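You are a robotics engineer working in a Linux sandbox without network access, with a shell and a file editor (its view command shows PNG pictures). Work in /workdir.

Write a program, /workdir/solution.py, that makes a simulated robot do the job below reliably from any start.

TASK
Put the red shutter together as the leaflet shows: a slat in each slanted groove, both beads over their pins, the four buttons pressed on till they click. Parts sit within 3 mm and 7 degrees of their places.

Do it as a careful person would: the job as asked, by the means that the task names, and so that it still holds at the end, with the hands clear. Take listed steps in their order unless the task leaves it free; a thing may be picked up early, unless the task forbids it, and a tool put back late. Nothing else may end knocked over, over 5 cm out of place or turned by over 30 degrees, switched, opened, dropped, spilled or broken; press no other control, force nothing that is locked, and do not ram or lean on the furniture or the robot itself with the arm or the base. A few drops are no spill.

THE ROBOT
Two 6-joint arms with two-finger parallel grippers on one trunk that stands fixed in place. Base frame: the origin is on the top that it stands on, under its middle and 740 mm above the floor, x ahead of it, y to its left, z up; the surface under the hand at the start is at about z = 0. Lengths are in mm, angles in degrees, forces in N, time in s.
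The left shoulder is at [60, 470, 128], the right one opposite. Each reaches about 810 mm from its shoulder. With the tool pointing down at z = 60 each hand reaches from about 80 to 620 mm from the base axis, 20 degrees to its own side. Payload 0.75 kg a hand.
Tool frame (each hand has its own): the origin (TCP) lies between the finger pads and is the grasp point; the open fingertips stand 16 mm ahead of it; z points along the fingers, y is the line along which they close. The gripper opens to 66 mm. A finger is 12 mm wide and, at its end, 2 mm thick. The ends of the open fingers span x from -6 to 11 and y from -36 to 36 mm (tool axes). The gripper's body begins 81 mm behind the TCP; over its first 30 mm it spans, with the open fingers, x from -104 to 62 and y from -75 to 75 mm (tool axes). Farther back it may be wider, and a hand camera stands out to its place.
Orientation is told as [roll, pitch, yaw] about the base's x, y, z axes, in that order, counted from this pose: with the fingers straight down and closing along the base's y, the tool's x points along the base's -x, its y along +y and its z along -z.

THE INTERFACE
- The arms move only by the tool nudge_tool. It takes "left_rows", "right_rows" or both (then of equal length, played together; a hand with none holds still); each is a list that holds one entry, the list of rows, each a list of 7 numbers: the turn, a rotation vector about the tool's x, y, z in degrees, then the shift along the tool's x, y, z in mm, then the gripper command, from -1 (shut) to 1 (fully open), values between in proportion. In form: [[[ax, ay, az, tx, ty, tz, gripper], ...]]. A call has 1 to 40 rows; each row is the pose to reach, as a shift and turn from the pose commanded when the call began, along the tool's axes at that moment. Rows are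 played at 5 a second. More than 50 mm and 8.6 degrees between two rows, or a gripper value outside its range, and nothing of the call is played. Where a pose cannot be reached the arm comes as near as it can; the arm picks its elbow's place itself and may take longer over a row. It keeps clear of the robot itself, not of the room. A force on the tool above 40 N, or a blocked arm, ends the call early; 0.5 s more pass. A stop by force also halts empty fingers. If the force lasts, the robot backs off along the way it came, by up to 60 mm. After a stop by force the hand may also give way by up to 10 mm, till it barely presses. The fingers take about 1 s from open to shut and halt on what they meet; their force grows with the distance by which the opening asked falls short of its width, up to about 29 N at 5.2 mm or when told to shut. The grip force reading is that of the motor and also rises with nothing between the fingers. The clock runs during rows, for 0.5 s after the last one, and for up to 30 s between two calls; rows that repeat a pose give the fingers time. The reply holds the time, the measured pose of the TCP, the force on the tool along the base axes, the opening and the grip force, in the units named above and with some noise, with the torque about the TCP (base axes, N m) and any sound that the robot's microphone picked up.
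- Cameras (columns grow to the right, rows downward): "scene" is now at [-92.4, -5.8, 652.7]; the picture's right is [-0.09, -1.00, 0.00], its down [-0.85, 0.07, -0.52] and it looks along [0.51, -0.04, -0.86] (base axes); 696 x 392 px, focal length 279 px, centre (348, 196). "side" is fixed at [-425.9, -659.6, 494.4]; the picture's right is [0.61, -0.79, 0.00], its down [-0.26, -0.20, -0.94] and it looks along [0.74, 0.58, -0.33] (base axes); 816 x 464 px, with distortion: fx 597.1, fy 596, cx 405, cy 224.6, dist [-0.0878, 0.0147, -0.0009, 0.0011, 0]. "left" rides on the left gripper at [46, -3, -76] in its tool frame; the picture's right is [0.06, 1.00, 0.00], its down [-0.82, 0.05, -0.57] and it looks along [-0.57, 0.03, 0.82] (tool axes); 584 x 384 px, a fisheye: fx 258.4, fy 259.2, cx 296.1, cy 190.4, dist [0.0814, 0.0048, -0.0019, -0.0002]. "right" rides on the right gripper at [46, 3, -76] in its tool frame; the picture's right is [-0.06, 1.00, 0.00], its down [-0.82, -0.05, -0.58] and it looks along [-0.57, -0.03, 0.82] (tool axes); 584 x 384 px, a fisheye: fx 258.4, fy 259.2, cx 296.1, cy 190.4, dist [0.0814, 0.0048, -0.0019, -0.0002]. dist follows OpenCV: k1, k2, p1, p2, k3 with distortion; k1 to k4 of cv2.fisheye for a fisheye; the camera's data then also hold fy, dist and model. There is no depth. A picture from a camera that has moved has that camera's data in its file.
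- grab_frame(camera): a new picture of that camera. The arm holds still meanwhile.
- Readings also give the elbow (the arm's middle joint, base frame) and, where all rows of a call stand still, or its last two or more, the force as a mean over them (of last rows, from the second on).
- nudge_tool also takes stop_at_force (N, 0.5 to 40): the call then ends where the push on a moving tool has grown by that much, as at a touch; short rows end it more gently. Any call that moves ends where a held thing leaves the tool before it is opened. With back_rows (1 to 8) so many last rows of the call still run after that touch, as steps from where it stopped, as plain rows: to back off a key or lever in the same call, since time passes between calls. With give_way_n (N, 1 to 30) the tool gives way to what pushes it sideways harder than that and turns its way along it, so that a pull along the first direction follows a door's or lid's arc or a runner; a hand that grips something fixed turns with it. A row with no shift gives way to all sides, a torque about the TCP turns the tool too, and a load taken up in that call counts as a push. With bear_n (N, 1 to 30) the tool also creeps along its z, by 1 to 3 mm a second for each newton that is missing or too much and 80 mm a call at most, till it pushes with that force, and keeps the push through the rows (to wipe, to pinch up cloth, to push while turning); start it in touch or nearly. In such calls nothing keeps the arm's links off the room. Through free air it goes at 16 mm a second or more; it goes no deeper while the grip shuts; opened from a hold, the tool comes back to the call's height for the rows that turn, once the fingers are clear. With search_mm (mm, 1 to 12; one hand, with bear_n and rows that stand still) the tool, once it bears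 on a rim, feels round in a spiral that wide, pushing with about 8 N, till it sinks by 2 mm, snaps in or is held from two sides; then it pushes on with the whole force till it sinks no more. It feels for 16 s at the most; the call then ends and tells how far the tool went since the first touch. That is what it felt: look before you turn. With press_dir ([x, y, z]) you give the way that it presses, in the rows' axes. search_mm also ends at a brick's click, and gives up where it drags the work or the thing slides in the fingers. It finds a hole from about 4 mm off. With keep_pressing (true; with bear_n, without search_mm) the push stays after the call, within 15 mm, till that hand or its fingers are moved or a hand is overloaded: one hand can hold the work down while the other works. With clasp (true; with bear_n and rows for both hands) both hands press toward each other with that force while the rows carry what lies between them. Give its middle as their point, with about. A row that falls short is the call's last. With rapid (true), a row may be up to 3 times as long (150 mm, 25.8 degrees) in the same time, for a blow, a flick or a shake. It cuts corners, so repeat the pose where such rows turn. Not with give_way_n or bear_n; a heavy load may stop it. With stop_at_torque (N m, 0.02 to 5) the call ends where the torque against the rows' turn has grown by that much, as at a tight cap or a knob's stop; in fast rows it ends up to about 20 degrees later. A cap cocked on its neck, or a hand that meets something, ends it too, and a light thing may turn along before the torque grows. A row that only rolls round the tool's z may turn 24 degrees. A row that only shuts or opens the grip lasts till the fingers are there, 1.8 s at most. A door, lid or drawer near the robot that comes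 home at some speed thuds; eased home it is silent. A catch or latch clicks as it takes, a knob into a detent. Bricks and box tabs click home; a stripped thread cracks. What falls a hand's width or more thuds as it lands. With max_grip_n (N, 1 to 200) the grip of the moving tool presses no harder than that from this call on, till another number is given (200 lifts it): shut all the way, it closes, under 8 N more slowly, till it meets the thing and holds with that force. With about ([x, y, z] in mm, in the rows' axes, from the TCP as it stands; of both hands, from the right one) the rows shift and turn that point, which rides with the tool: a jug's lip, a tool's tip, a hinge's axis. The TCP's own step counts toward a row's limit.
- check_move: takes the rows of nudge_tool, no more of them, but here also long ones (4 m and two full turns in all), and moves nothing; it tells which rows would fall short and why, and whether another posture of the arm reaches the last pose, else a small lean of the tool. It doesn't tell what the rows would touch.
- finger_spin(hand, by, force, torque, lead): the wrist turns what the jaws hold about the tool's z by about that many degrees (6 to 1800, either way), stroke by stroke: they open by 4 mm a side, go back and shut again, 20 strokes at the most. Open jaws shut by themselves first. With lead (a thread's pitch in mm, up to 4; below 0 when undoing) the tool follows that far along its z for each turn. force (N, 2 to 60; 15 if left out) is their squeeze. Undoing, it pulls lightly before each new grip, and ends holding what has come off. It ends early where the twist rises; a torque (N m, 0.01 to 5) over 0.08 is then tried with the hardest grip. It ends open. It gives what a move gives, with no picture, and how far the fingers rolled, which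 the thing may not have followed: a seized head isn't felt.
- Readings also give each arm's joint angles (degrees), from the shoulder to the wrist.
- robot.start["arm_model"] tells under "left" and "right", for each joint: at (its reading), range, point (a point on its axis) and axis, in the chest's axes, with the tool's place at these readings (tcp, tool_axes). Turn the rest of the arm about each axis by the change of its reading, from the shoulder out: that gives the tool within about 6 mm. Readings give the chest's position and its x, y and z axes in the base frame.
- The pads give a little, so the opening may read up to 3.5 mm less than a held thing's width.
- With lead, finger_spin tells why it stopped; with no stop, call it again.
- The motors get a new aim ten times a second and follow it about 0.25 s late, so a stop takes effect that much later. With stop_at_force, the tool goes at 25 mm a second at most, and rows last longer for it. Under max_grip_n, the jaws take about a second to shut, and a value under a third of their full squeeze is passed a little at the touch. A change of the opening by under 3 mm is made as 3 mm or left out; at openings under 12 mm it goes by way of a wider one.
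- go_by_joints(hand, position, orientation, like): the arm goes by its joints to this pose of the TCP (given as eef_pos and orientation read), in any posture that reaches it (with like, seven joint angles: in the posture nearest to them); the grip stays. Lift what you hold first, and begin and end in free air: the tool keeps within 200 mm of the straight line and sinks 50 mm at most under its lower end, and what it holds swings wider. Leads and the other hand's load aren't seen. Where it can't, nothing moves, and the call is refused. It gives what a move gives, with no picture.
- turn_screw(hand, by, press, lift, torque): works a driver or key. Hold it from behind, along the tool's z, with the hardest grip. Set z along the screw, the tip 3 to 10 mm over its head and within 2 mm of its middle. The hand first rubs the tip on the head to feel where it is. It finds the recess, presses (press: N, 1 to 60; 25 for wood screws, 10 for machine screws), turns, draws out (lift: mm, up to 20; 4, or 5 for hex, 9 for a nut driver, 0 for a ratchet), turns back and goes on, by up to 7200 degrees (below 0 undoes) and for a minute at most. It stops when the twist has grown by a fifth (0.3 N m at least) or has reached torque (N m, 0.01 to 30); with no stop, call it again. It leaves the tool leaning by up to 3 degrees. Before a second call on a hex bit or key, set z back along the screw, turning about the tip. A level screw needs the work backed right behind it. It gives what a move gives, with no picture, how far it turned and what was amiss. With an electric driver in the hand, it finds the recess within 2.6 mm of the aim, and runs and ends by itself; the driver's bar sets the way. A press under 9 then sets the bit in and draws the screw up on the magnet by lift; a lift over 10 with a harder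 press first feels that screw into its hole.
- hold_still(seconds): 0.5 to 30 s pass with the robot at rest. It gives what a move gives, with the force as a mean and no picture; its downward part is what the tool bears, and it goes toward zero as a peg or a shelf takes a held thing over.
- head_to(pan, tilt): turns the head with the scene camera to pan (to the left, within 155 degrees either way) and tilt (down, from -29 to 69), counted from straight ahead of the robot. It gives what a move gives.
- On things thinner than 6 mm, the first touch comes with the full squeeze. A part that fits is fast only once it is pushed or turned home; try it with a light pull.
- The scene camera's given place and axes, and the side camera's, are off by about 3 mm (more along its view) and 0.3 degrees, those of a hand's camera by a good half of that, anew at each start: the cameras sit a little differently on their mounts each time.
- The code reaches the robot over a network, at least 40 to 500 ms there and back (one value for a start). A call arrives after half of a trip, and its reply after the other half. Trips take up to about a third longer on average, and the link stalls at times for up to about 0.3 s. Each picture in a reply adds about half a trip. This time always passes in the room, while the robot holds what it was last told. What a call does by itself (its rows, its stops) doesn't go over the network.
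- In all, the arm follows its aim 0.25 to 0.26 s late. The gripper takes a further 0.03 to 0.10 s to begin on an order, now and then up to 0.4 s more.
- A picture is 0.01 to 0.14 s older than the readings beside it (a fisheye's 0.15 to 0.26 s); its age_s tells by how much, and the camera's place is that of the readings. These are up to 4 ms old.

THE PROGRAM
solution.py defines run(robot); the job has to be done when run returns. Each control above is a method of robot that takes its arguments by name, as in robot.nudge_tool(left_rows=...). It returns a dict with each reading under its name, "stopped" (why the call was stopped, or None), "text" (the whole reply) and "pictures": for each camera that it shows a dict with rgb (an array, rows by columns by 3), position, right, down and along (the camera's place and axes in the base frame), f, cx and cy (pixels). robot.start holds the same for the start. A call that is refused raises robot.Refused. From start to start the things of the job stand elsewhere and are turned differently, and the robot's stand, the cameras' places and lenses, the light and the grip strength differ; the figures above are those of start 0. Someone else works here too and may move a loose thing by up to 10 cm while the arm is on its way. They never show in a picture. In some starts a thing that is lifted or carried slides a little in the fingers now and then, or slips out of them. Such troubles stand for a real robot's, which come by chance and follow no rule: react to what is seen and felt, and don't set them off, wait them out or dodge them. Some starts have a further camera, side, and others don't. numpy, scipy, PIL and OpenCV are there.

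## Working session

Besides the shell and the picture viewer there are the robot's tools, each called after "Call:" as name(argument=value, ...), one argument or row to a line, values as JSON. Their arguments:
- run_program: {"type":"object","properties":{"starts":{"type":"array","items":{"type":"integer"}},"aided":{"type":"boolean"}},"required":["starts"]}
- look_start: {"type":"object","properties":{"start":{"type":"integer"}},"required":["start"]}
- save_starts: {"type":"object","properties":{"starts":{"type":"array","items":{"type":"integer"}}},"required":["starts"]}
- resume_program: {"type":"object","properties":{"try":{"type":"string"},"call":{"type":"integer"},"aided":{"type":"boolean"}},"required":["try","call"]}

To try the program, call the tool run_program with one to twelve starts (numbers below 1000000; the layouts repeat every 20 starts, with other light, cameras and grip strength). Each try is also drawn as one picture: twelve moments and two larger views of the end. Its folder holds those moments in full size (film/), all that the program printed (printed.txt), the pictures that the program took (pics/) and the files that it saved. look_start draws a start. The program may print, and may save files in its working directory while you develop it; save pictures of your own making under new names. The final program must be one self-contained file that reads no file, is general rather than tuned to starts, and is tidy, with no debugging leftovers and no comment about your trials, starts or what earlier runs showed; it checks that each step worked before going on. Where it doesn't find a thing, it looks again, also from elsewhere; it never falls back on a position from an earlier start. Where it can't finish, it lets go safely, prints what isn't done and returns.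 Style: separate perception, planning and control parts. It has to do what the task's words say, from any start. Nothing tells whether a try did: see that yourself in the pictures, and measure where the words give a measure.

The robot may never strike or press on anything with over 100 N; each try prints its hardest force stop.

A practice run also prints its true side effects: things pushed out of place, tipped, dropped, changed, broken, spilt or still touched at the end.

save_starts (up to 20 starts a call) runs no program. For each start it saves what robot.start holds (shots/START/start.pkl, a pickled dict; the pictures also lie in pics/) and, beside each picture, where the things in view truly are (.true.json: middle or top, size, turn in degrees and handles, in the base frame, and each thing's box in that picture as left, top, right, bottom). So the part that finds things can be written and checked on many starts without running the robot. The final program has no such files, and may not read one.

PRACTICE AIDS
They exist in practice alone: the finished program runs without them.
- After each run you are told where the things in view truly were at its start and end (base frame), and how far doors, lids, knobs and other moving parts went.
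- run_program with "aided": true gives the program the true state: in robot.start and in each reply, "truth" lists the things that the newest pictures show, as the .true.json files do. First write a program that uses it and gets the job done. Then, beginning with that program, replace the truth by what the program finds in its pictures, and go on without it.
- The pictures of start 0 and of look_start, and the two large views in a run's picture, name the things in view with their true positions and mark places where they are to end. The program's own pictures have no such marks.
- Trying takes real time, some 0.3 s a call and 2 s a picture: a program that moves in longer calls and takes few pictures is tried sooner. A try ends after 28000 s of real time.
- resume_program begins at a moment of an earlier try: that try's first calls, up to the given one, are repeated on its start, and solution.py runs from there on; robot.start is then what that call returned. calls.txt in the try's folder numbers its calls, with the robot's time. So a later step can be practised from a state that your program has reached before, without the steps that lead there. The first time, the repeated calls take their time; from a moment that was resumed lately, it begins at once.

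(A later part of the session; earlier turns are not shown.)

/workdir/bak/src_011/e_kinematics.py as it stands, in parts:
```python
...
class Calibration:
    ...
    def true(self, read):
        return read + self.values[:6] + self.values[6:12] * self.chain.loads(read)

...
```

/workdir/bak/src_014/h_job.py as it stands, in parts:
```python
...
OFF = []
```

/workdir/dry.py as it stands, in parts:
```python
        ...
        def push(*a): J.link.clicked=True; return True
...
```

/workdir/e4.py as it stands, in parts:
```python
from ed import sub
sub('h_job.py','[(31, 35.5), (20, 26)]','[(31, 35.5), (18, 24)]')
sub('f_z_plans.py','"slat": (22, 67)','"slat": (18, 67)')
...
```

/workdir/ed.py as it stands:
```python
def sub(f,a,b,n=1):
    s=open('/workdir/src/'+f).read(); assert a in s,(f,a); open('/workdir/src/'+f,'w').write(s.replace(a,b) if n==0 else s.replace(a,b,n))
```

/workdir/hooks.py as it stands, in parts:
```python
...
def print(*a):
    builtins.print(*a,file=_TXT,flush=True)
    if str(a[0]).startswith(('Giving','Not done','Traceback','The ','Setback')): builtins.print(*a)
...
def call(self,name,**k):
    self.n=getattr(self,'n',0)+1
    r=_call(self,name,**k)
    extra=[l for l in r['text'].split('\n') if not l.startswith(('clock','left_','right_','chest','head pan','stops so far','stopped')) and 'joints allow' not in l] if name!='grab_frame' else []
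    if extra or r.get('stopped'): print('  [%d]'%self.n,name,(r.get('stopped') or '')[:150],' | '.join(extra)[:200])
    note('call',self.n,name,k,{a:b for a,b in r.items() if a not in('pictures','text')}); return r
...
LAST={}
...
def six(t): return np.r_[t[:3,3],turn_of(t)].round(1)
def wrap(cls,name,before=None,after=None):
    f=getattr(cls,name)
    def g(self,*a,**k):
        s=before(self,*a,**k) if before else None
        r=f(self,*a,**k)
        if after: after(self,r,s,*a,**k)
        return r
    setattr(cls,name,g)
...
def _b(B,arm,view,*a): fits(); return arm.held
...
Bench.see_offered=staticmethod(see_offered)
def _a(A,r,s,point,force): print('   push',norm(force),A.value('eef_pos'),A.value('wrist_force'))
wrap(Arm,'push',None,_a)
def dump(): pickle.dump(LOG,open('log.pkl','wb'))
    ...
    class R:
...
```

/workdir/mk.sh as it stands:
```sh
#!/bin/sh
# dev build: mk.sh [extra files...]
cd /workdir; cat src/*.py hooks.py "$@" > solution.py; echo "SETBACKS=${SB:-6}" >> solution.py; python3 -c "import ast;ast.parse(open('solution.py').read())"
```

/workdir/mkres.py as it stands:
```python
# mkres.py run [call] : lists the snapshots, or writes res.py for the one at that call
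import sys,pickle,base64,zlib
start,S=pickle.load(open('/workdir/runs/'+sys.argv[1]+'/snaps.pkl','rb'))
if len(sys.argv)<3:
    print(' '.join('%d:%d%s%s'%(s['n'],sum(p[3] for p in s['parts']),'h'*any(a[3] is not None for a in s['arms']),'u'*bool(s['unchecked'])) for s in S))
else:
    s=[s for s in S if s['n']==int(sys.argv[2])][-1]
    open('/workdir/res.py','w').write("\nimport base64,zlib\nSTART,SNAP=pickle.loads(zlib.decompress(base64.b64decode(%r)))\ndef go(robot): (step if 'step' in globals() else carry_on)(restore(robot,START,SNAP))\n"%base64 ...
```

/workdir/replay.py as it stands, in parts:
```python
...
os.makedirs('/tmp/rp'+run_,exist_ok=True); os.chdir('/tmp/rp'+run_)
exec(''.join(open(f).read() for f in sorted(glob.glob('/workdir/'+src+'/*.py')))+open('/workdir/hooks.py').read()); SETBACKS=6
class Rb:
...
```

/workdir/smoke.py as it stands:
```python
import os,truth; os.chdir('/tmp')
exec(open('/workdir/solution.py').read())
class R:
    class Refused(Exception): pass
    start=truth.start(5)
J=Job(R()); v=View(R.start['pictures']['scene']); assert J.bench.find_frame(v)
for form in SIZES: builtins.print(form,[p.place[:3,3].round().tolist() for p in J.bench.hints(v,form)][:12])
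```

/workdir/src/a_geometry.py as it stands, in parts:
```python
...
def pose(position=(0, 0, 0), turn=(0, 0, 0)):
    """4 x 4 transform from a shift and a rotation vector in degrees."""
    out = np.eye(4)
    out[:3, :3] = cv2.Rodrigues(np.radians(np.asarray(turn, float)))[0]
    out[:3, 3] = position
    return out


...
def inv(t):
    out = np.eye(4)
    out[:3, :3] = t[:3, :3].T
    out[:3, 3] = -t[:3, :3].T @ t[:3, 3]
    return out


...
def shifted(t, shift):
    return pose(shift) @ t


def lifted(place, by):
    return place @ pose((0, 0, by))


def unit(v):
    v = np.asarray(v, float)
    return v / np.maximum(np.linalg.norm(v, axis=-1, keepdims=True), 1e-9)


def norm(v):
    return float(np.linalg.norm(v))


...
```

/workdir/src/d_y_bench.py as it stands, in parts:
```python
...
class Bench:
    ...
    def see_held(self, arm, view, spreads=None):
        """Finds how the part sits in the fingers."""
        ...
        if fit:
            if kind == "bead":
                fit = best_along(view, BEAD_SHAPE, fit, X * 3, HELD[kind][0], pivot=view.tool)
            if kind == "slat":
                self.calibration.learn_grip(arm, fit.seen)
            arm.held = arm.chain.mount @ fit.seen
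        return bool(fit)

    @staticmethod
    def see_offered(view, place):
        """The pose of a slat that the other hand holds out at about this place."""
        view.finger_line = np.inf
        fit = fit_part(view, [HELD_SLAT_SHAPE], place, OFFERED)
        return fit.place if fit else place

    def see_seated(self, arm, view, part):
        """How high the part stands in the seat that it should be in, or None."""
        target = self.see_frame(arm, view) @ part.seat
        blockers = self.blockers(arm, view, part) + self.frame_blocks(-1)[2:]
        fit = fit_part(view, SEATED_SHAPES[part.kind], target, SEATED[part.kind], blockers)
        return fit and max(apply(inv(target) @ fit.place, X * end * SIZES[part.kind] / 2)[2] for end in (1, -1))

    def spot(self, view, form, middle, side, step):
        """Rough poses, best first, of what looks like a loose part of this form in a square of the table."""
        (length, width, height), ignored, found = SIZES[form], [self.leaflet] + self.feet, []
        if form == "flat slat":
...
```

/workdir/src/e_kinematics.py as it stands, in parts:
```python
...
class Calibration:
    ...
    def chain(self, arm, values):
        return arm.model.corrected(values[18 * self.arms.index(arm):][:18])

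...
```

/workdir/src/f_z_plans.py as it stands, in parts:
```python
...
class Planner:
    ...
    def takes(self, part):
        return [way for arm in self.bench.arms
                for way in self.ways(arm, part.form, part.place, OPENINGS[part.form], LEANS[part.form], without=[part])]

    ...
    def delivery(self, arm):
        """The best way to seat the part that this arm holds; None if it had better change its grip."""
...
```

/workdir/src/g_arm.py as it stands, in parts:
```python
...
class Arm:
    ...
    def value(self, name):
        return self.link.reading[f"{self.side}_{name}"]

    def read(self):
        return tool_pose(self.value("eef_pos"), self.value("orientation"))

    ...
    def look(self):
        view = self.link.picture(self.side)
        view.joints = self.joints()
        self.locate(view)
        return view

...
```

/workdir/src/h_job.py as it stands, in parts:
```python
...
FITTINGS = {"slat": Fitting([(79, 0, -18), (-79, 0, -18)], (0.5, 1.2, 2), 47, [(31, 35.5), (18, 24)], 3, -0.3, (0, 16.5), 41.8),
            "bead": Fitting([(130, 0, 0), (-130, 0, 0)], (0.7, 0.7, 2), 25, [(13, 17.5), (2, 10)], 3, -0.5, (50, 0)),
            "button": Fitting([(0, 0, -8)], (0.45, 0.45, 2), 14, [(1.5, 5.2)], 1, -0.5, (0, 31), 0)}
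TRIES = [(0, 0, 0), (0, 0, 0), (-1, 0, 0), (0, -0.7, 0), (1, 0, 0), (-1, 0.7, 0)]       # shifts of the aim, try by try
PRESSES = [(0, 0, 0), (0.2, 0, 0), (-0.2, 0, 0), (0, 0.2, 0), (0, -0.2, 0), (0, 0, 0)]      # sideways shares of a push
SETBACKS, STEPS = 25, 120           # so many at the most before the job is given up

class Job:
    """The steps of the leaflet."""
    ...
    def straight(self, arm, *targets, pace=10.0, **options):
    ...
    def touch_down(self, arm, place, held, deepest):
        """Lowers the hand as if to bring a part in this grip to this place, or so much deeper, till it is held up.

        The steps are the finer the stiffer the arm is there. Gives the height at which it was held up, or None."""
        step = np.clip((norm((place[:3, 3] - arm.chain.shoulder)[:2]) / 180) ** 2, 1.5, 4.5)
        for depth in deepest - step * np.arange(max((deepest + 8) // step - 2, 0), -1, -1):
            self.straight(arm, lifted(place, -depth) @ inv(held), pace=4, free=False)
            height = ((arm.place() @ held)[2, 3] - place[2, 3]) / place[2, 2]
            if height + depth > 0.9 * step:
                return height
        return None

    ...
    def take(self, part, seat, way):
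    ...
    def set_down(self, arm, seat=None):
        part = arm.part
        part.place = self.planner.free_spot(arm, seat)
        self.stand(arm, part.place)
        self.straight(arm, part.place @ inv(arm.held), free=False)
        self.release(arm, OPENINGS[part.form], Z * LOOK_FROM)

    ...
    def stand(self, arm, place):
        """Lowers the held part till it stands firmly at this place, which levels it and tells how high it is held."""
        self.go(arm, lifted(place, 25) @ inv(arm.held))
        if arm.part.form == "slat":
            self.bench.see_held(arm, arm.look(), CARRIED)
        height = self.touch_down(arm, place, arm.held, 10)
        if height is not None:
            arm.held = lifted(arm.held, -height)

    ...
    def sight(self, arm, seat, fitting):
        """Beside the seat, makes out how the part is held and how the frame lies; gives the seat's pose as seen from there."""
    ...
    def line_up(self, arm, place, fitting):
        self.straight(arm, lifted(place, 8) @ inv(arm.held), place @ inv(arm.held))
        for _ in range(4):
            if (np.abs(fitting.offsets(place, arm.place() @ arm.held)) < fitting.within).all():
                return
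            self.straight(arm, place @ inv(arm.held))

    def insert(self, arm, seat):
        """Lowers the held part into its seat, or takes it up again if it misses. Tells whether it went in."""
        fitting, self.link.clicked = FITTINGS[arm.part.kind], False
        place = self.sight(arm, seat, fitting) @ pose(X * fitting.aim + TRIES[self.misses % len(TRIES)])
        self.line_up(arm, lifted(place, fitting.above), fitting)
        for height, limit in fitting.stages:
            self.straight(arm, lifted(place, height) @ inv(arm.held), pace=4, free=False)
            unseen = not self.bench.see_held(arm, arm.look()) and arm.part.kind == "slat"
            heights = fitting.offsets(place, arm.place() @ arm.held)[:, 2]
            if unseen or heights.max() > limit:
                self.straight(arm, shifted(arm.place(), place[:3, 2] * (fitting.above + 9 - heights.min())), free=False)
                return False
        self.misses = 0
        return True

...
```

```bash
cd /workdir && python3 - <<'EOF'
from ed import sub
sub('h_job.py','''deepest - step * np.arange(max((deepest + 8) // step - 2, 0), -1, -1):''','''np.arange(deepest, 2 * step - 9.5, -step)[::-1]:''')
EOF
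ls shots/0 shots/0/pics; python3 -c "
import json,glob
d=json.load(open(glob.glob('shots/0/**/*scene*.true.json',recursive=True)[0]))
print(type(d)); 
for t in (d if isinstance(d,list) else d['things'])[:30:3]: print(str(t)[:300])
"
```

```text
shots/0:
pics
start.pkl

shots/0/pics:
000_left.json
000_left.png
000_left.true.json
000_right.json
000_right.png
000_right.true.json
000_scene.json
000_scene.png
000_scene.true.json
000_side.json
000_side.png
000_side.true.json
<class 'dict'>
{'name': 'shutter slat', 'centre': [424.0, 436.0, 24.0], 'size': [36.0, 158.0, 7.0], 'yaw': -90.0, 'tilt': 90, 'foot_top_z': [6.0, 42.0], 'box': [160, 141, 193, 193]}
{'name': 'shutter slat', 'centre': [402.0, 337.0, 24.0], 'size': [36.0, 158.0, 7.0], 'yaw': -90.0, 'tilt': 90, 'foot_top_z': [6.0, 42.0], 'box': [197, 145, 226, 197]}
{'name': 'shutter slat', 'centre': [397.0, -273.0, 24.0], 'size': [36.0, 158.0, 7.0], 'yaw': -90.0, 'tilt': 90, 'foot_top_z': [6.0, 42.0], 'box': [410, 135, 446, 181]}
{'name': 'cover bead', 'centre': [194.0, 43.0, 17.0], 'size': [350.0, 27.0, 9.0], 'yaw': -90.0, 'tilt': 0, 'foot_top_z': [12.0, 21.0], 'box': [248, 221, 391, 242]}
{'name': 'wooden button', 'centre': [197.0, 277.0, 8.0], 'size': [18.0, 18.0, 16.0], 'yaw': 110.0, 'tilt': 0, 'foot_top_z': [0.0, 16.0], 'box': [222, 235, 231, 243]}
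{'name': 'slat comb', 'centre': [403.0, -288.0, 9.0], 'size': [136.0, 120.0, 18.0], 'yaw': -69.0, 'tilt': 0, 'foot_top_z': [0.0, 18.0], 'box': [400, 138, 457, 183]}
```

```bash
cd /workdir && cat > exp16.py <<'EOF'

def truth_of(J,arm):
    r=J.link.call('grab_frame',camera=arm.side)
    T=r.get('truth') or []
    if isinstance(T,dict): T=T.get('things',T)
    p=(arm.place()@arm.held)[:3,3]
    b=[t for t in T if 'button' in t['name'] and norm(np.array(t['centre'])-p)<25]
    return [(t['centre'],t['tilt']) for t in b]
def step(J):
    arm=next(a for a in J.arms if a.part); part=arm.part
    way=J.planner.delivery(arm); seat=part.seat@way.spin
    fitting=FITTINGS['button']; J.link.clicked=False
    place=J.sight(arm,seat,fitting)@pose(X*fitting.aim+TRIES[J.misses%len(TRIES)])
    J.line_up(arm,lifted(place,fitting.above),fitting)
    def state(tag):
        ok=J.bench.see_held(arm,arm.look())
        builtins.print(tag,six(inv(place)@arm.place()@arm.held),'F',arm.value('wrist_force'),ok,'click',J.link.clicked,truth_of(J,arm))
        return (inv(place)@arm.place()@arm.held)[2,3]
    builtins.print('seat',place[:3,3].round(1),'x',place[:3,0].round(2),'radial',unit((place[:3,3]-arm.chain.shoulder)*[1,1,0]).round(2))
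    state('above')
    J.straight(arm,lifted(place,1.5)@inv(arm.held),pace=4,free=False)
    h=state('low')
    for share in (0.3,0.6,0.0):
        if h<5.2: break
        p=(arm.place()@arm.held)[:3,3]
        toward=unit((place[:3,3]-p)*[1,1,0])
        arm.push(p,7*(share*toward-Z)); h=state('push %.1f'%share)
EOF
python3 mkres.py 030_start41 338 && SB=14 ./mk.sh res.py exp16.py && python3 smoke.py | tail -2
```

```text
bead [[139.0, -102.0, 16.0], [97.0, -105.0, 16.0]]
button [[120.0, 272.0, 8.0], [120.0, -372.0, 8.0], [-36.0, -98.0, 8.0], [96.0, 158.0, 8.0], [254.0, -324.0, 8.0], [360.0, 322.0, 8.0], [-60.0, 232.0, 8.0], [620.0, 460.0, 8.0], [222.0, -516.0, 8.0], [120.0, -286.0, 8.0], [146.0, -292.0, 8.0], [100.0, 82.0, 8.0]]
```

Call:
resume_program(
  try="030_start41",
  call=338,
  aided=true,
)

```text
start 41: the program ran to its end; ended at 915 s after 12 calls; force stops 0; side effects: ls button2 is still touched; picture: runs/031_start41/film.png
truly, at the start (base frame, mm): shutter slat middle [350.0, 309.0, 24.0], turned -90.0 degrees; shutter slat middle [361.0, 277.0, 24.0], turned -90.0 degrees; shutter slat middle [372.0, 245.0, 24.0], turned -90.0 degrees; shutter slat middle [383.0, 213.0, 24.0], turned -90.0 degrees; shutter slat middle [395.0, 181.0, 24.0], turned -90.0 degrees; shutter slat middle [334.0, -348.0, 24.0], turned -90.0 degrees; shutter slat middle [330.0, -382.0, 24.0], turned -90.0 degrees; shutter slat middle [327.0, -416.0, 24.0], turned -90.0 degrees; shutter slat middle [324.0, -450.0, 24.0], turned -90.0 degrees; cover bead middle [204.0, -100.0, 17.0], turned -92.0 degrees; cover bead middle [253.0, -101.0, 17.0], turned -92.0 degrees; wooden button middle [188.0, 369.0, 8.0], turned 33.0 degrees; wooden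 button middle [98.0, -47.0, 8.0], turned -123.0 degrees; wooden button middle [71.0, -303.0, 8.0], turned 179.0 degrees; wooden button middle [191.0, -504.0, 8.0], turned -10.0 degrees; red shutter frame middle [390.0, -80.0, 40.0], turned -90.0 degrees
truly, at the end (base frame, mm): shutter slat middle [389.0, -56.0, 32.0], turned -90.0 degrees; shutter slat middle [390.0, 76.0, 32.0], turned -90.0 degrees; shutter slat middle [390.0, 43.0, 32.0], turned -90.0 degrees; shutter slat middle [390.0, 10.0, 32.0], turned -90.0 degrees; shutter slat middle [389.0, -23.0, 32.0], turned -90.0 degrees; shutter slat middle [390.0, -89.0, 32.0], turned 90.0 degrees; shutter slat middle [390.0, -122.0, 32.0], turned 90.0 degrees; shutter slat middle [389.0, -155.0, 32.0], turned 90.0 degrees; shutter slat middle [390.0, -188.0, 32.0], turned 90.0 degrees; cover bead middle [303.0, -80.0, 56.0], turned -90.0 degrees; cover bead middle [476.0, -79.0, 56.0], turned -90.0 degrees; wooden button middle [188.0, 369.0, 8.0], turned 33.0 degrees; wooden button middle [98.0, -47.0, 8.0], turned -123.0 degrees; wooden button middle [477.0, -209.0, 71.0], turned 115.0 degrees; wooden button middle [191.0, -504.0, 8.0], turned -10.0 degrees; red shutter frame middle [390.0, -80.0, 40.0], turned -90.0 degrees
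seat [ 477.9 -207.5   68.2] x [ 0.76  0.65 -0.  ] radial [ 0.85  0.53 -0.  ]
above [ 0.3  0.3 14.1  0.1  0.   0.2] F [9.3, 4.9, -0.8] True click False [([476.0, -210.0, 82.0], 1)]
low [ 0.6  0.5  2.6  0.1 -0.2  0.1] F [1.0, 0.6, 4.5] True click False [([477.0, -209.0, 71.0], 11)]
```

```bash
cd /workdir && cat > exp16.py <<'EOF'

def truth_of(J,arm):
    r=J.link.call('grab_frame',camera=arm.side)
    T=r.get('truth') or []
    if isinstance(T,dict): T=T.get('things',T)
    p=(arm.place()@arm.held)[:3,3]
    b=[t for t in T if 'button' in t['name'] and norm(np.array(t['centre'])-p)<25]
    return [(t['centre'],t['tilt']) for t in b]
def trial(J,off):
    arm=next(a for a in J.arms if a.part); part=arm.part
    way=J.planner.delivery(arm); seat=part.seat@way.spin
    fitting=FITTINGS['button']; J.link.clicked=False
    place=J.sight(arm,seat,fitting)@pose(X*fitting.aim)
    radial=unit((place[:3,3]-arm.chain.shoulder)*[1,1,0]); R=np.array([radial,np.cross(Z,radial),Z])
    aimed=shifted(place,np.r_[off,0]@R)
    J.line_up(arm,lifted(aimed,fitting.above),fitting)
    out=[]
    def state(tag):
        ok=J.bench.see_held(arm,arm.look())
        d=R@((arm.place()@arm.held)[:3,3]-place[:3,3]); t=truth_of(J,arm)
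        out.append('%s %s F%s%s %s'%(tag,d.round(1),(R@arm.value('wrist_force')).round(),'' if ok else ' NOFIT',t and '%d/%d'%(t[0][0][2]-68,t[0][1])))
        return d[2]
    J.straight(arm,lifted(aimed,1.5)@inv(arm.held),pace=4,free=False)
    h=state('low')
    for share,f in COAX:
        if h<5.2: break
        p=(arm.place()@arm.held)[:3,3]
        toward=unit((place[:3,3]-p)*[1,1,0])
        arm.push(p,f*(share*toward-Z)); h=state('| %.1f'%share)
    builtins.print(off,' '.join(out),J.link.clicked)
    if J.link.clicked: return False
    J.straight(arm,shifted(arm.place(),Z*25),free=False)
    J.set_down(arm,part.seat)
    ways=[w for w in J.planner.takes(part) if w.arm is arm and w.lean==0]
    J.take(part,part.seat,ways[0]); return True
COAX=((0.3,6),(0.6,7),(0.0,9))
def step(J):
    for off in ((1,0),(1.5,0),(2,0),(-1.5,0),(-2,0),(0,1.5),(0,-1.5),(0,2.2),(1.2,1.2),(1.2,-1.2),(-1,0),(1,0)):
        if not trial(J,off): break
EOF
SB=14 ./mk.sh res.py exp16.py
```

```text
(no output)
```

Call:
resume_program(
  try="030_start41",
  call=338,
  aided=true,
)

```text
start 41: the program ran to its end; ended at 1178 s after 132 calls; force stops 0; side effects: none; picture: runs/032_start41/film.png
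truly, at the start (base frame, mm): shutter slat middle [350.0, 309.0, 24.0], turned -90.0 degrees; shutter slat middle [361.0, 277.0, 24.0], turned -90.0 degrees; shutter slat middle [372.0, 245.0, 24.0], turned -90.0 degrees; shutter slat middle [383.0, 213.0, 24.0], turned -90.0 degrees; shutter slat middle [395.0, 181.0, 24.0], turned -90.0 degrees; shutter slat middle [334.0, -348.0, 24.0], turned -90.0 degrees; shutter slat middle [330.0, -382.0, 24.0], turned -90.0 degrees; shutter slat middle [327.0, -416.0, 24.0], turned -90.0 degrees; shutter slat middle [324.0, -450.0, 24.0], turned -90.0 degrees; cover bead middle [204.0, -100.0, 17.0], turned -92.0 degrees; cover bead middle [253.0, -101.0, 17.0], turned -92.0 degrees; wooden button middle [188.0, 369.0, 8.0], turned 33.0 degrees; wooden button middle [98.0, -47.0, 8.0], turned -123.0 degrees; wooden button middle [71.0, -303.0, 8.0], turned 179.0 degrees; wooden button middle [191.0, -504.0, 8.0], turned -10.0 degrees; red shutter frame middle [390.0, -80.0, 40.0], turned -90.0 degrees
truly, at the end (base frame, mm): shutter slat middle [408.0, -87.0, 35.0], turned -92.0 degrees; shutter slat middle [409.0, 45.0, 27.0], turned -92.0 degrees; shutter slat middle [408.0, 12.0, 29.0], turned -92.0 degrees; shutter slat middle [408.0, -21.0, 31.0], turned -92.0 degrees; shutter slat middle [407.0, -54.0, 33.0], turned -92.0 degrees; shutter slat middle [406.0, -120.0, 37.0], turned 88.0 degrees; shutter slat middle [406.0, -153.0, 39.0], turned 88.0 degrees; shutter slat middle [406.0, -186.0, 41.0], turned 88.0 degrees; shutter slat middle [405.0, -219.0, 43.0], turned 88.0 degrees; cover bead middle [321.0, -108.0, 59.0], turned -91.0 degrees; cover bead middle [493.0, -109.0, 61.0], turned -90.0 degrees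; wooden button middle [188.0, 369.0, 8.0], turned 33.0 degrees; wooden button middle [98.0, -47.0, 8.0], turned -123.0 degrees; wooden button middle [501.0, -345.0, 9.0], turned 120.0 degrees; wooden button middle [191.0, -504.0, 8.0], turned -10.0 degrees; slat comb middle [329.0, -399.0, 9.0], turned -96.0 degrees
(1, 0) low [ 2.4 -0.2  7.8] F[3. 0. 7.] 7/12 | 0.3 [0.4 0.6 5.6] F[11. -0.  1.] 6/13 | 0.6 [-0.7 -0.7  4.6] F[9. 4. 1.] 4/12 False
(1.5, 0) low [4.1 0.4 7.8] F[ 5.  1. 13.] NOFIT 8/16 | 0.3 [1.1 0.1 6. ] F[ 7. -0. -0.] NOFIT 7/17 | 0.6 [ 0.7 -0.2  5.5] F[19.  1.  3.] NOFIT 6/15 | 0.0 [-0.5 -0.1  1.5] F[-4.  1. 10.] 2/10 False
(2, 0) low [ 2.1 -0.4  1.6] F[1. 0. 3.] NOFIT 14/2 False
(-1.5, 0) low [-1.9 -0.3  1.3] F[-0. -0.  3.] NOFIT 14/4 False
(-2, 0) low [-1.4  0.4  1.5] F[2. 0. 3.] NOFIT 14/2 False
Traceback (most recent call last):
  File "solution.py", line 1845, in run
    try: (go if 'go' in globals() else _run)(robot)
         ~~~~~~~~~~~~~~~~~~~~~~~~~~~~~~~~~~~^^^^^^^
  File "solution.py", line 1897, in go
    def go(robot): (step if 'step' in globals() else carry_on)(restore(robot,START,SNAP))
                   ~~~~~~~~~~~~~~~~~~~~~~~~~~~~~~~~~~~~~~~~~~~^^^^^^^^^^^^^^^^^^^^^^^^^^^
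  File "solution.py", line 1936, in step
    if not trial(J,off): break
           ~~~~~^^^^^^^
  File "solution.py", line 1932, in trial
    J.take(part,part.seat,ways[0]); return True
    ~~~~~~^^^^^^^^^^^^^^^^^^^^^^^^
  File "solution.py", line 1809, in g
    r=f(self,*a,**k)
  File "solution.py", line 1542, in take
    self.lose(part, before[:3, 3], "is not where it was")
    ~~~~~~~~~^^^^^^^^^^^^^^^^^^^^^^^^^^^^^^^^^^^^^^^^^^^^
  File "solution.py", line 1523, in lose
    raise Blocked(f"a {part.kind} {why}")
<run_path>.Blocked: a button is not where it was
```

View /workdir/runs/032_start41/film.png

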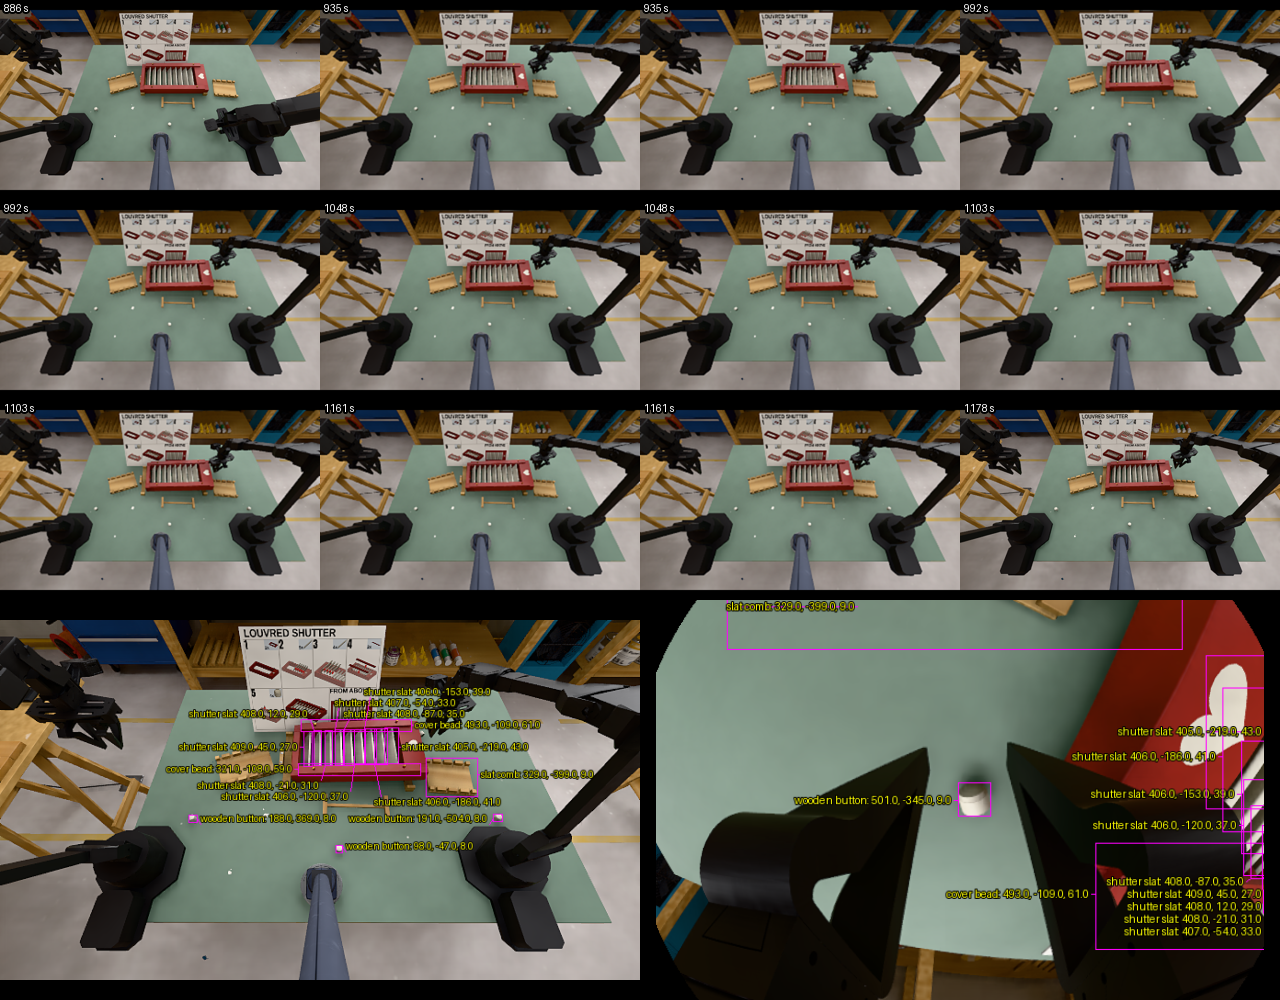

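```bash
cd /workdir && cat runs/032_start41/log.txt | cut -c1-200 | head -70; cat cl.py
```

```text
   stand d 1.0 calls 3 F [1.8, 0.3, 15.6]
   p0 held d [-0.3 -0.1 -0.   0.   0.  -0. ] 33/0.85 
   above [ 0.2  0.2 14.3  0.1 -0.1  0.1] right
   p1 stage [ 1.4 -0.4  7.8 -0.1  0.6 -0.1] F [2.6, 2.1, 7.2] d [ 0.4 -0.3 -0.4 -0.   1.1  0.1] 24/0.78 
   push 6.26418390534633 [478.4, -210.3, 83.1] [9.3, 5.6, 1.4]
   p2 stage [-0.5  0.7  5.6 -0.   1.   0. ] F [9.3, 5.6, 1.4] d [-0.   0.4 -0.  -0.   0.   0. ] 25/0.83 
   push 8.16333265278342 [478.0, -212.0, 82.1] [5.4, 8.3, 0.8]
   p3 stage [-1.8 -0.4  4.6 -0.1  1.3 -0.1] F [5.4, 8.3, 0.8] d [-0.1 -0.  -0.   0.   0.  -0. ] 27/0.82 
c19 p3  SET DOWN
   stand d -1.0 calls 3 F [-2.0, 0.8, 9.3]
c25 p3 TAKE button [ 460. -360.    8.] -> [  86. -130.   68.] right 0 t=939
   stand d -0.3 calls 3 F [-0.2, -0.2, 14.7]
   p5 stage [-19.6 -22.3  23.7  -0.1  -0.3   0.1] F [1.1, 0.2, -4.7] d [-0.1 -0.1 -0.  -0.   0.  -0. ] 32/0.89 
   above [-0.3  0.  13.5  0.   0.1  0. ] right
   p6 stage [ 2.6  0.   7.8 -0.1 -0.7 -0. ] F [3.4, 3.3, 13.0] d [0. 0. 0. 0. 0. 0.] 21/0.64 NOFIT
   push 6.26418390534633 [479.5, -209.9, 83.1] [6.0, 3.6, -0.4]
   p7 stage [-0.4  0.1  6.  -0.2 -0.2  0.1] F [6.0, 3.6, -0.4] d [0. 0. 0. 0. 0. 0.] 21/0.61 NOFIT
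   push 8.16333265278342 [479.3, -210.3, 82.6] [15.1, 11.1, 2.7]
   p8 stage [-0.8 -0.1  5.5 -0.2  0.   0.1] F [15.1, 11.1, 2.7] d [0. 0. 0. 0. 0. 0.] 21/0.62 NOFIT
   push 9.0 [478.3, -210.9, 78.2] [-3.9, -1.3, 10.5]
   p9 stage [-2.   0.2  1.5 -0.1  1.4 -0.1] F [-3.9, -1.3, 10.5] d [-0.   0.1 -0.5 -0.   1.1  0.1] 27/0.90 
c51 p9  SET DOWN
   stand d -0.8 calls 3 F [-2.1, 0.3, 17.7]
c57 p9 TAKE button [ 460. -360.    8.] -> [  86. -130.   68.] right 0 t=1004
   stand d 12.7 calls 2 F [-0.9, 0.6, 20.4]
   p11 stage [-20.8 -22.8  23.5  -0.   -0.3   0. ] F [1.2, 1.5, -5.1] d [0. 0. 0. 0. 0. 0.] 18/0.50 NOFIT
   above [ 0.3  0.6 14.  -0.1 -0.1  0.1] right
   p12 stage [ 0.1 -0.4  1.6 -0.1 -0.1  0.1] F [0.6, 0.6, 2.9] d [0. 0. 0. 0. 0. 0.] 15/0.47 NOFIT
c75 p12  SET DOWN
   stand d 0.0 calls 4 F [1.2, 0.8, 3.2]
c82 p12 TAKE button [ 460. -360.    8.] -> [  86. -130.   68.] right 0 t=1061
   stand d 12.0 calls 2 F [-0.2, 0.4, 19.6]
   p14 stage [-21.1 -22.4  22.3  -0.   -0.2   0.3] F [1.0, 0.6, -4.9] d [0. 0. 0. 0. 0. 0.] 18/0.50 NOFIT
   above [-0.2 -0.2 13.8 -0.1  0.  -0.1] right
   p15 stage [-0.4 -0.2  1.3 -0.1  0.  -0. ] F [-0.3, -0.3, 2.8] d [0. 0. 0. 0. 0. 0.] 14/0.50 NOFIT
c97 p15  SET DOWN
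   stand d 0.0 calls 4 F [1.0, 0.3, 3.2]
c104 p15 TAKE button [ 460. -360.    8.] -> [  86. -130.   68.] right 0 t=1113
   stand d 12.8 calls 2 F [-3.1, -1.3, 22.4]
   p17 stage [-18.1 -23.4  23.   -0.   -0.2   0.1] F [0.0, 0.7, -4.3] d [0. 0. 0. 0. 0. 0.] 18/0.49 NOFIT
   above [ 0.5  0.5 14.2  0.  -0.1  0.1] right
   p18 stage [ 0.6  0.3  1.5  0.  -0.2  0.2] F [1.3, 1.3, 3.1] d [0. 0. 0. 0. 0. 0.] 15/0.52 NOFIT
c123 p18  SET DOWN
   stand d 0.0 calls 4 F [2.4, 0.8, 3.1]
c130 p18 TAKE button [ 460. -360.    8.] -> [  86. -130.   68.] right 0 t=1174
Traceback (most recent call last):
  File "solution.py", line 1845, in run
    try: (go if 'go' in globals() else _run)(robot)
         ~~~~~~~~~~~~~~~~~~~~~~~~~~~~~~~~~~~^^^^^^^
  File "solution.py", line 1897, in go
    def go(robot): (step if 'step' in globals() else carry_on)(restore(robot,START,SNAP))
                   ~~~~~~~~~~~~~~~~~~~~~~~~~~~~~~~~~~~~~~~~~~~^^^^^^^^^^^^^^^^^^^^^^^^^^^
  File "solution.py", line 1936, in step
    if not trial(J,off): break
           ~~~~~^^^^^^^
  File "solution.py", line 1932, in trial
    J.take(part,part.seat,ways[0]); return True
    ~~~~~~^^^^^^^^^^^^^^^^^^^^^^^^
  File "solution.py", line 1809, in g
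    r=f(self,*a,**k)
  File "solution.py", line 1542, in take
    self.lose(part, before[:3, 3], "is not where it was")
    ~~~~~~~~~^^^^^^^^^^^^^^^^^^^^^^^^^^^^^^^^^^^^^^^^^^^^
  File "solution.py", line 1523, in lose
    raise Blocked(f"a {part.kind} {why}")
<run_path>.Blocked: a button is not where it was

END real 384 cpu 49
from dev import *
# cl.py run side a b ...
A=sys.argv[1:]
for r,s,a,b in zip(A[::4],A[1::4],A[2::4],A[3::4]):
    print(r)
    for l in loadlog(r):
        if l[0]=='call' and int(a)<=l[1]<=int(b):
            k,rep=l[3],l[4]
            if l[2]=='grab_frame': print(l[1],'pic'); continue
            print(l[1],l[2][:5],len(k.get(s+'_rows',[[]])[0]),np.round(k.get(s+'_rows',[[[0]*7]])[0][-1][3:],1),rep[s+'_eef_pos'],rep[s+'_orientation'],'F',rep[s+'_wrist_force'],'w',rep[s+'_width'],(rep['stopped'] or '')[:20])
```

```bash
cd /workdir && python3 - <<'EOF'
from ed import sub
sub('h_job.py','''14, [(1.5, 5.2)], 1, -0.5, (0, 31), 0)}''','''14, [(1.5, 6)], 1, -0.5, (0, 31), 0)}''')
sub('h_job.py','''SETBACKS, STEPS = 25''','''COAXES = [(0.3, 6), (0, 9), (0.3, 7), (0, 9)]       # sideways share and force of the pushes on a button that sticks
SETBACKS, STEPS = 25''')
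sub('h_job.py','''    def insert(self, arm, seat):''','''    @staticmethod
    def coax(arm, place):
        """Bears on a button while it sticks on the point of its pin: now toward its seat, now straight down."""
        for share, force in COAXES:
            middle = (arm.place() @ arm.held)[:3, 3]
            way = place[:3, 3] - middle
            if way[2] > -4.5 or not arm.push(middle, force * (share * unit(way * [1, 1, 0]) - Z)):
                return

    def insert(self, arm, seat):''')
sub('h_job.py','''            unseen = not self.bench''','''            if arm.part.kind == "button":
                self.coax(arm, place)
            unseen = not self.bench''')
EOF
python3 - <<'EOF'
s=open('/workdir/hooks.py').read()
s=s.replace("""def _a(A,r,s,point,force): print('   push',norm(force),A.value('eef_pos'),A.value('wrist_force'))
wrap(Arm,'push',None,_a)""","""def _b(A,*a): return six(inv(LAST['place'])@A.place()@A.held)[:3] if A.part and 'place' in LAST else None
def _a(A,r,s,point,force): print('   push',round(norm(force),1),A.value('eef_pos'),A.value('wrist_force')) if s is None else print('   coax',s,'->',_b(A),A.value('wrist_force'))
wrap(Arm,'push',_b,_a)""")
open('/workdir/hooks.py','w').write(s)
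EOF
cat > exp17.py <<'EOF'

OFFS=[(1.5,0),(3.2,0),(0,1.6),(0,-3),(-1.8,0),(-3,0),(1.2,1.2)]
_sight=Job.sight
def sight(J,arm,seat,fitting):
    place=_sight(J,arm,seat,fitting)
    radial=unit((place[:3,3]-arm.chain.shoulder)*[1,1,0]); R=np.array([radial,np.cross(Z,radial),Z])
    off=OFFS.pop(0) if OFFS else (0,0); print('  OFF',off)
    LAST['true']=shifted(place,-np.r_[off,0]@R)
    return shifted(place,np.r_[off,0]@R)
Job.sight=sight
TRIES=[(0,0,0)]
EOF
python3 mkres.py 030_start41 338 && SB=14 ./mk.sh res.py exp17.py
```

```text
(no output)
```

Call:
resume_program(
  try="030_start41",
  call=338,
)

```text
start 41: the program ran to its end; ended at 1140 s after 113 calls; force stops 0; side effects: none; picture: runs/033_start41/film.png
truly, at the start (base frame, mm): shutter slat middle [350.0, 309.0, 24.0], turned -90.0 degrees; shutter slat middle [361.0, 277.0, 24.0], turned -90.0 degrees; shutter slat middle [372.0, 245.0, 24.0], turned -90.0 degrees; shutter slat middle [383.0, 213.0, 24.0], turned -90.0 degrees; shutter slat middle [395.0, 181.0, 24.0], turned -90.0 degrees; shutter slat middle [334.0, -348.0, 24.0], turned -90.0 degrees; shutter slat middle [330.0, -382.0, 24.0], turned -90.0 degrees; shutter slat middle [327.0, -416.0, 24.0], turned -90.0 degrees; shutter slat middle [324.0, -450.0, 24.0], turned -90.0 degrees; cover bead middle [204.0, -100.0, 17.0], turned -92.0 degrees; cover bead middle [253.0, -101.0, 17.0], turned -92.0 degrees; wooden button middle [188.0, 369.0, 8.0], turned 33.0 degrees; wooden button middle [98.0, -47.0, 8.0], turned -123.0 degrees; wooden button middle [71.0, -303.0, 8.0], turned 179.0 degrees; wooden button middle [191.0, -504.0, 8.0], turned -10.0 degrees; red shutter frame middle [390.0, -80.0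, 40.0], turned -90.0 degrees
truly, at the end (base frame, mm): shutter slat middle [389.0, -56.0, 32.0], turned -90.0 degrees; shutter slat middle [390.0, 76.0, 32.0], turned -90.0 degrees; shutter slat middle [390.0, 43.0, 32.0], turned -90.0 degrees; shutter slat middle [390.0, 10.0, 32.0], turned -90.0 degrees; shutter slat middle [389.0, -23.0, 32.0], turned -90.0 degrees; shutter slat middle [389.0, -89.0, 32.0], turned 90.0 degrees; shutter slat middle [389.0, -122.0, 32.0], turned 90.0 degrees; shutter slat middle [389.0, -155.0, 32.0], turned 90.0 degrees; shutter slat middle [390.0, -188.0, 32.0], turned 90.0 degrees; cover bead middle [303.0, -80.0, 56.0], turned -90.0 degrees; cover bead middle [475.0, -80.0, 56.0], turned -90.0 degrees; wooden button middle [476.0, 50.0, 68.0], turned -114.0 degrees; wooden button middle [304.0, 50.0, 68.0], turned -125.0 degrees; wooden button middle [475.0, -210.0, 68.0], turned 114.0 degrees; wooden button middle [303.0, -210.0, 68.0], turned 51.0 degrees; slat comb middle [329.0, -399.0, 9.0], turned -96.0 degrees
```

```bash
cd /workdir && cat runs/033_start41/log.txt | cut -c1-150 | grep -v "held d\|stand d"
```

```text
  OFF (1.5, 0)
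   above [-0.   0.6 14.5  0.   0.1  0.1] right
   coax [1.  0.2 6.1] -> [-0.8  0.2  3.8] [11.9, 9.7, 2.4]
   p1 stage [-0.8  0.6  3.8  0.1  0.   0.3] F [11.9, 9.7, 2.4] d [ 0.1  0.4  0.  -0.   0.1 -0. ] 21/0.75 
   last [-0.8  0.6  3.8  0.1  0.   0.3] F [11.9, 9.7, 2.4]
   push 7.0 [479.5, -210.5, 92.5] [2.9, 2.0, 14.6]
  [20] nudge_tool  heard: snap
   push 12.0 [479.5, -210.6, 91.3] [3.9, 2.0, 19.5]
c21 p1 TAKE button [187. 371.   8.] -> [ 86. 130.  68.] left -14 t=934
  OFF (3.2, 0)
   above [ 0.1 -0.  15.1  0.   0.   0.1] left
   coax [-2.2  0.3  8. ] -> [-0.4  0.1  7.3] [8.2, -6.6, 0.9]
   coax [-0.4  0.1  7.3] -> [ 0.6 -1.3  3.9] [2.3, -2.7, 14.5]
   p4 stage [ 1.5 -1.4  3.8 -0.3 -0.7  0. ] F [2.3, -2.7, 14.5] d [-0.9 -0.1 -0.2 -0.1 -0.7 -0.1] 22/0.77 
   last [ 1.5 -1.4  3.8 -0.3 -0.7  0. ] F [2.3, -2.7, 14.5]
   push 7.0 [475.7, 50.4, 91.9] [-2.5, 3.1, 8.9]
   push 12.0 [476.5, 51.2, 90.9] [-4.7, 5.6, 14.5]
   push 17.0 [476.6, 51.0, 90.8] [0.8, -0.5, 23.8]
  [55] nudge_tool  heard: snap
   push 22.0 [476.2, 50.7, 90.4] [-0.1, -0.4, 27.2]
c56 p4 TAKE button [ 194. -502.    8.] -> [ -86. -130.   68.] right -14 t=1009
  OFF (0, 1.6)
   above [ 0.4  0.2 14.1  0.1 -0.   0.2] right
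   p7 stage [ 0.1 -1.1  2.1 -0.   0.4  0.1] F [0.0, 0.0, 3.7] d [ 0.1  0.  -0.   0.   0.1  0. ] 27/0.92 
   last [ 0.1 -1.1  2.1 -0.   0.4  0.1] F [0.0, 0.0, 3.7]
   push 7.0 [307.3, -211.3, 92.8] [-0.8, -0.5, 10.7]
  [84] nudge_tool  heard: snap
   push 12.0 [307.7, -211.4, 91.6] [-2.0, -1.5, 15.7]
c85 p7 TAKE button [ 99. -46.   8.] -> [-86. 130.  68.] left 0 t=1077
  OFF (0, -3)
   above [ 0.4  0.2 14.9 -0.  -0.2 -0.1] left
   coax [ 1.8 -0.4  9.5] -> [ 1.6 -0.4  9.6] [4.6, -10.4, 2.3]
   coax [ 1.6 -0.4  9.6] -> [ 1.3 -0.2  9.5] [1.7, -2.0, 15.1]
   coax [ 1.3 -0.2  9.5] -> [ 0.3 -0.1  9.4] [3.6, -6.8, 3.2]
   coax [ 0.3 -0.1  9.4] -> [-1.3  3.1  0.8] [3.5, -3.6, 5.8]
   p10 stage [-0.1  3.1  0.8  0.3  0.   0.1] F [3.5, -3.6, 5.8] d [-1.2  0.   0.   0.  -0.1  0. ] 35/0.97 
   last [-0.1  3.1  0.8  0.3  0.   0.1] F [3.5, -3.6, 5.8]
   push 7.0 [303.4, 47.1, 92.1] [0.2, -1.6, 11.7]
  [111] nudge_tool  heard: snap
   push 12.0 [303.5, 47.5, 91.1] [-1.6, 3.2, 16.2]
END real 274 cpu 21
```

```bash
cd /workdir && python3 - <<'EOF'
from ed import sub
sub('h_job.py','''self.touch_down(arm, place, arm.held, 10)''','''self.touch_down(arm, place, arm.held, 14.5)''')
EOF
cp -r src bak/src_034 && SB=14 ./mk.sh && python3 smoke.py | tail -1 | cut -c1-100
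```

```text
button [[120.0, 272.0, 8.0], [120.0, -372.0, 8.0], [-36.0, -98.0, 8.0], [96.0, 158.0, 8.0], [254.0, 
```

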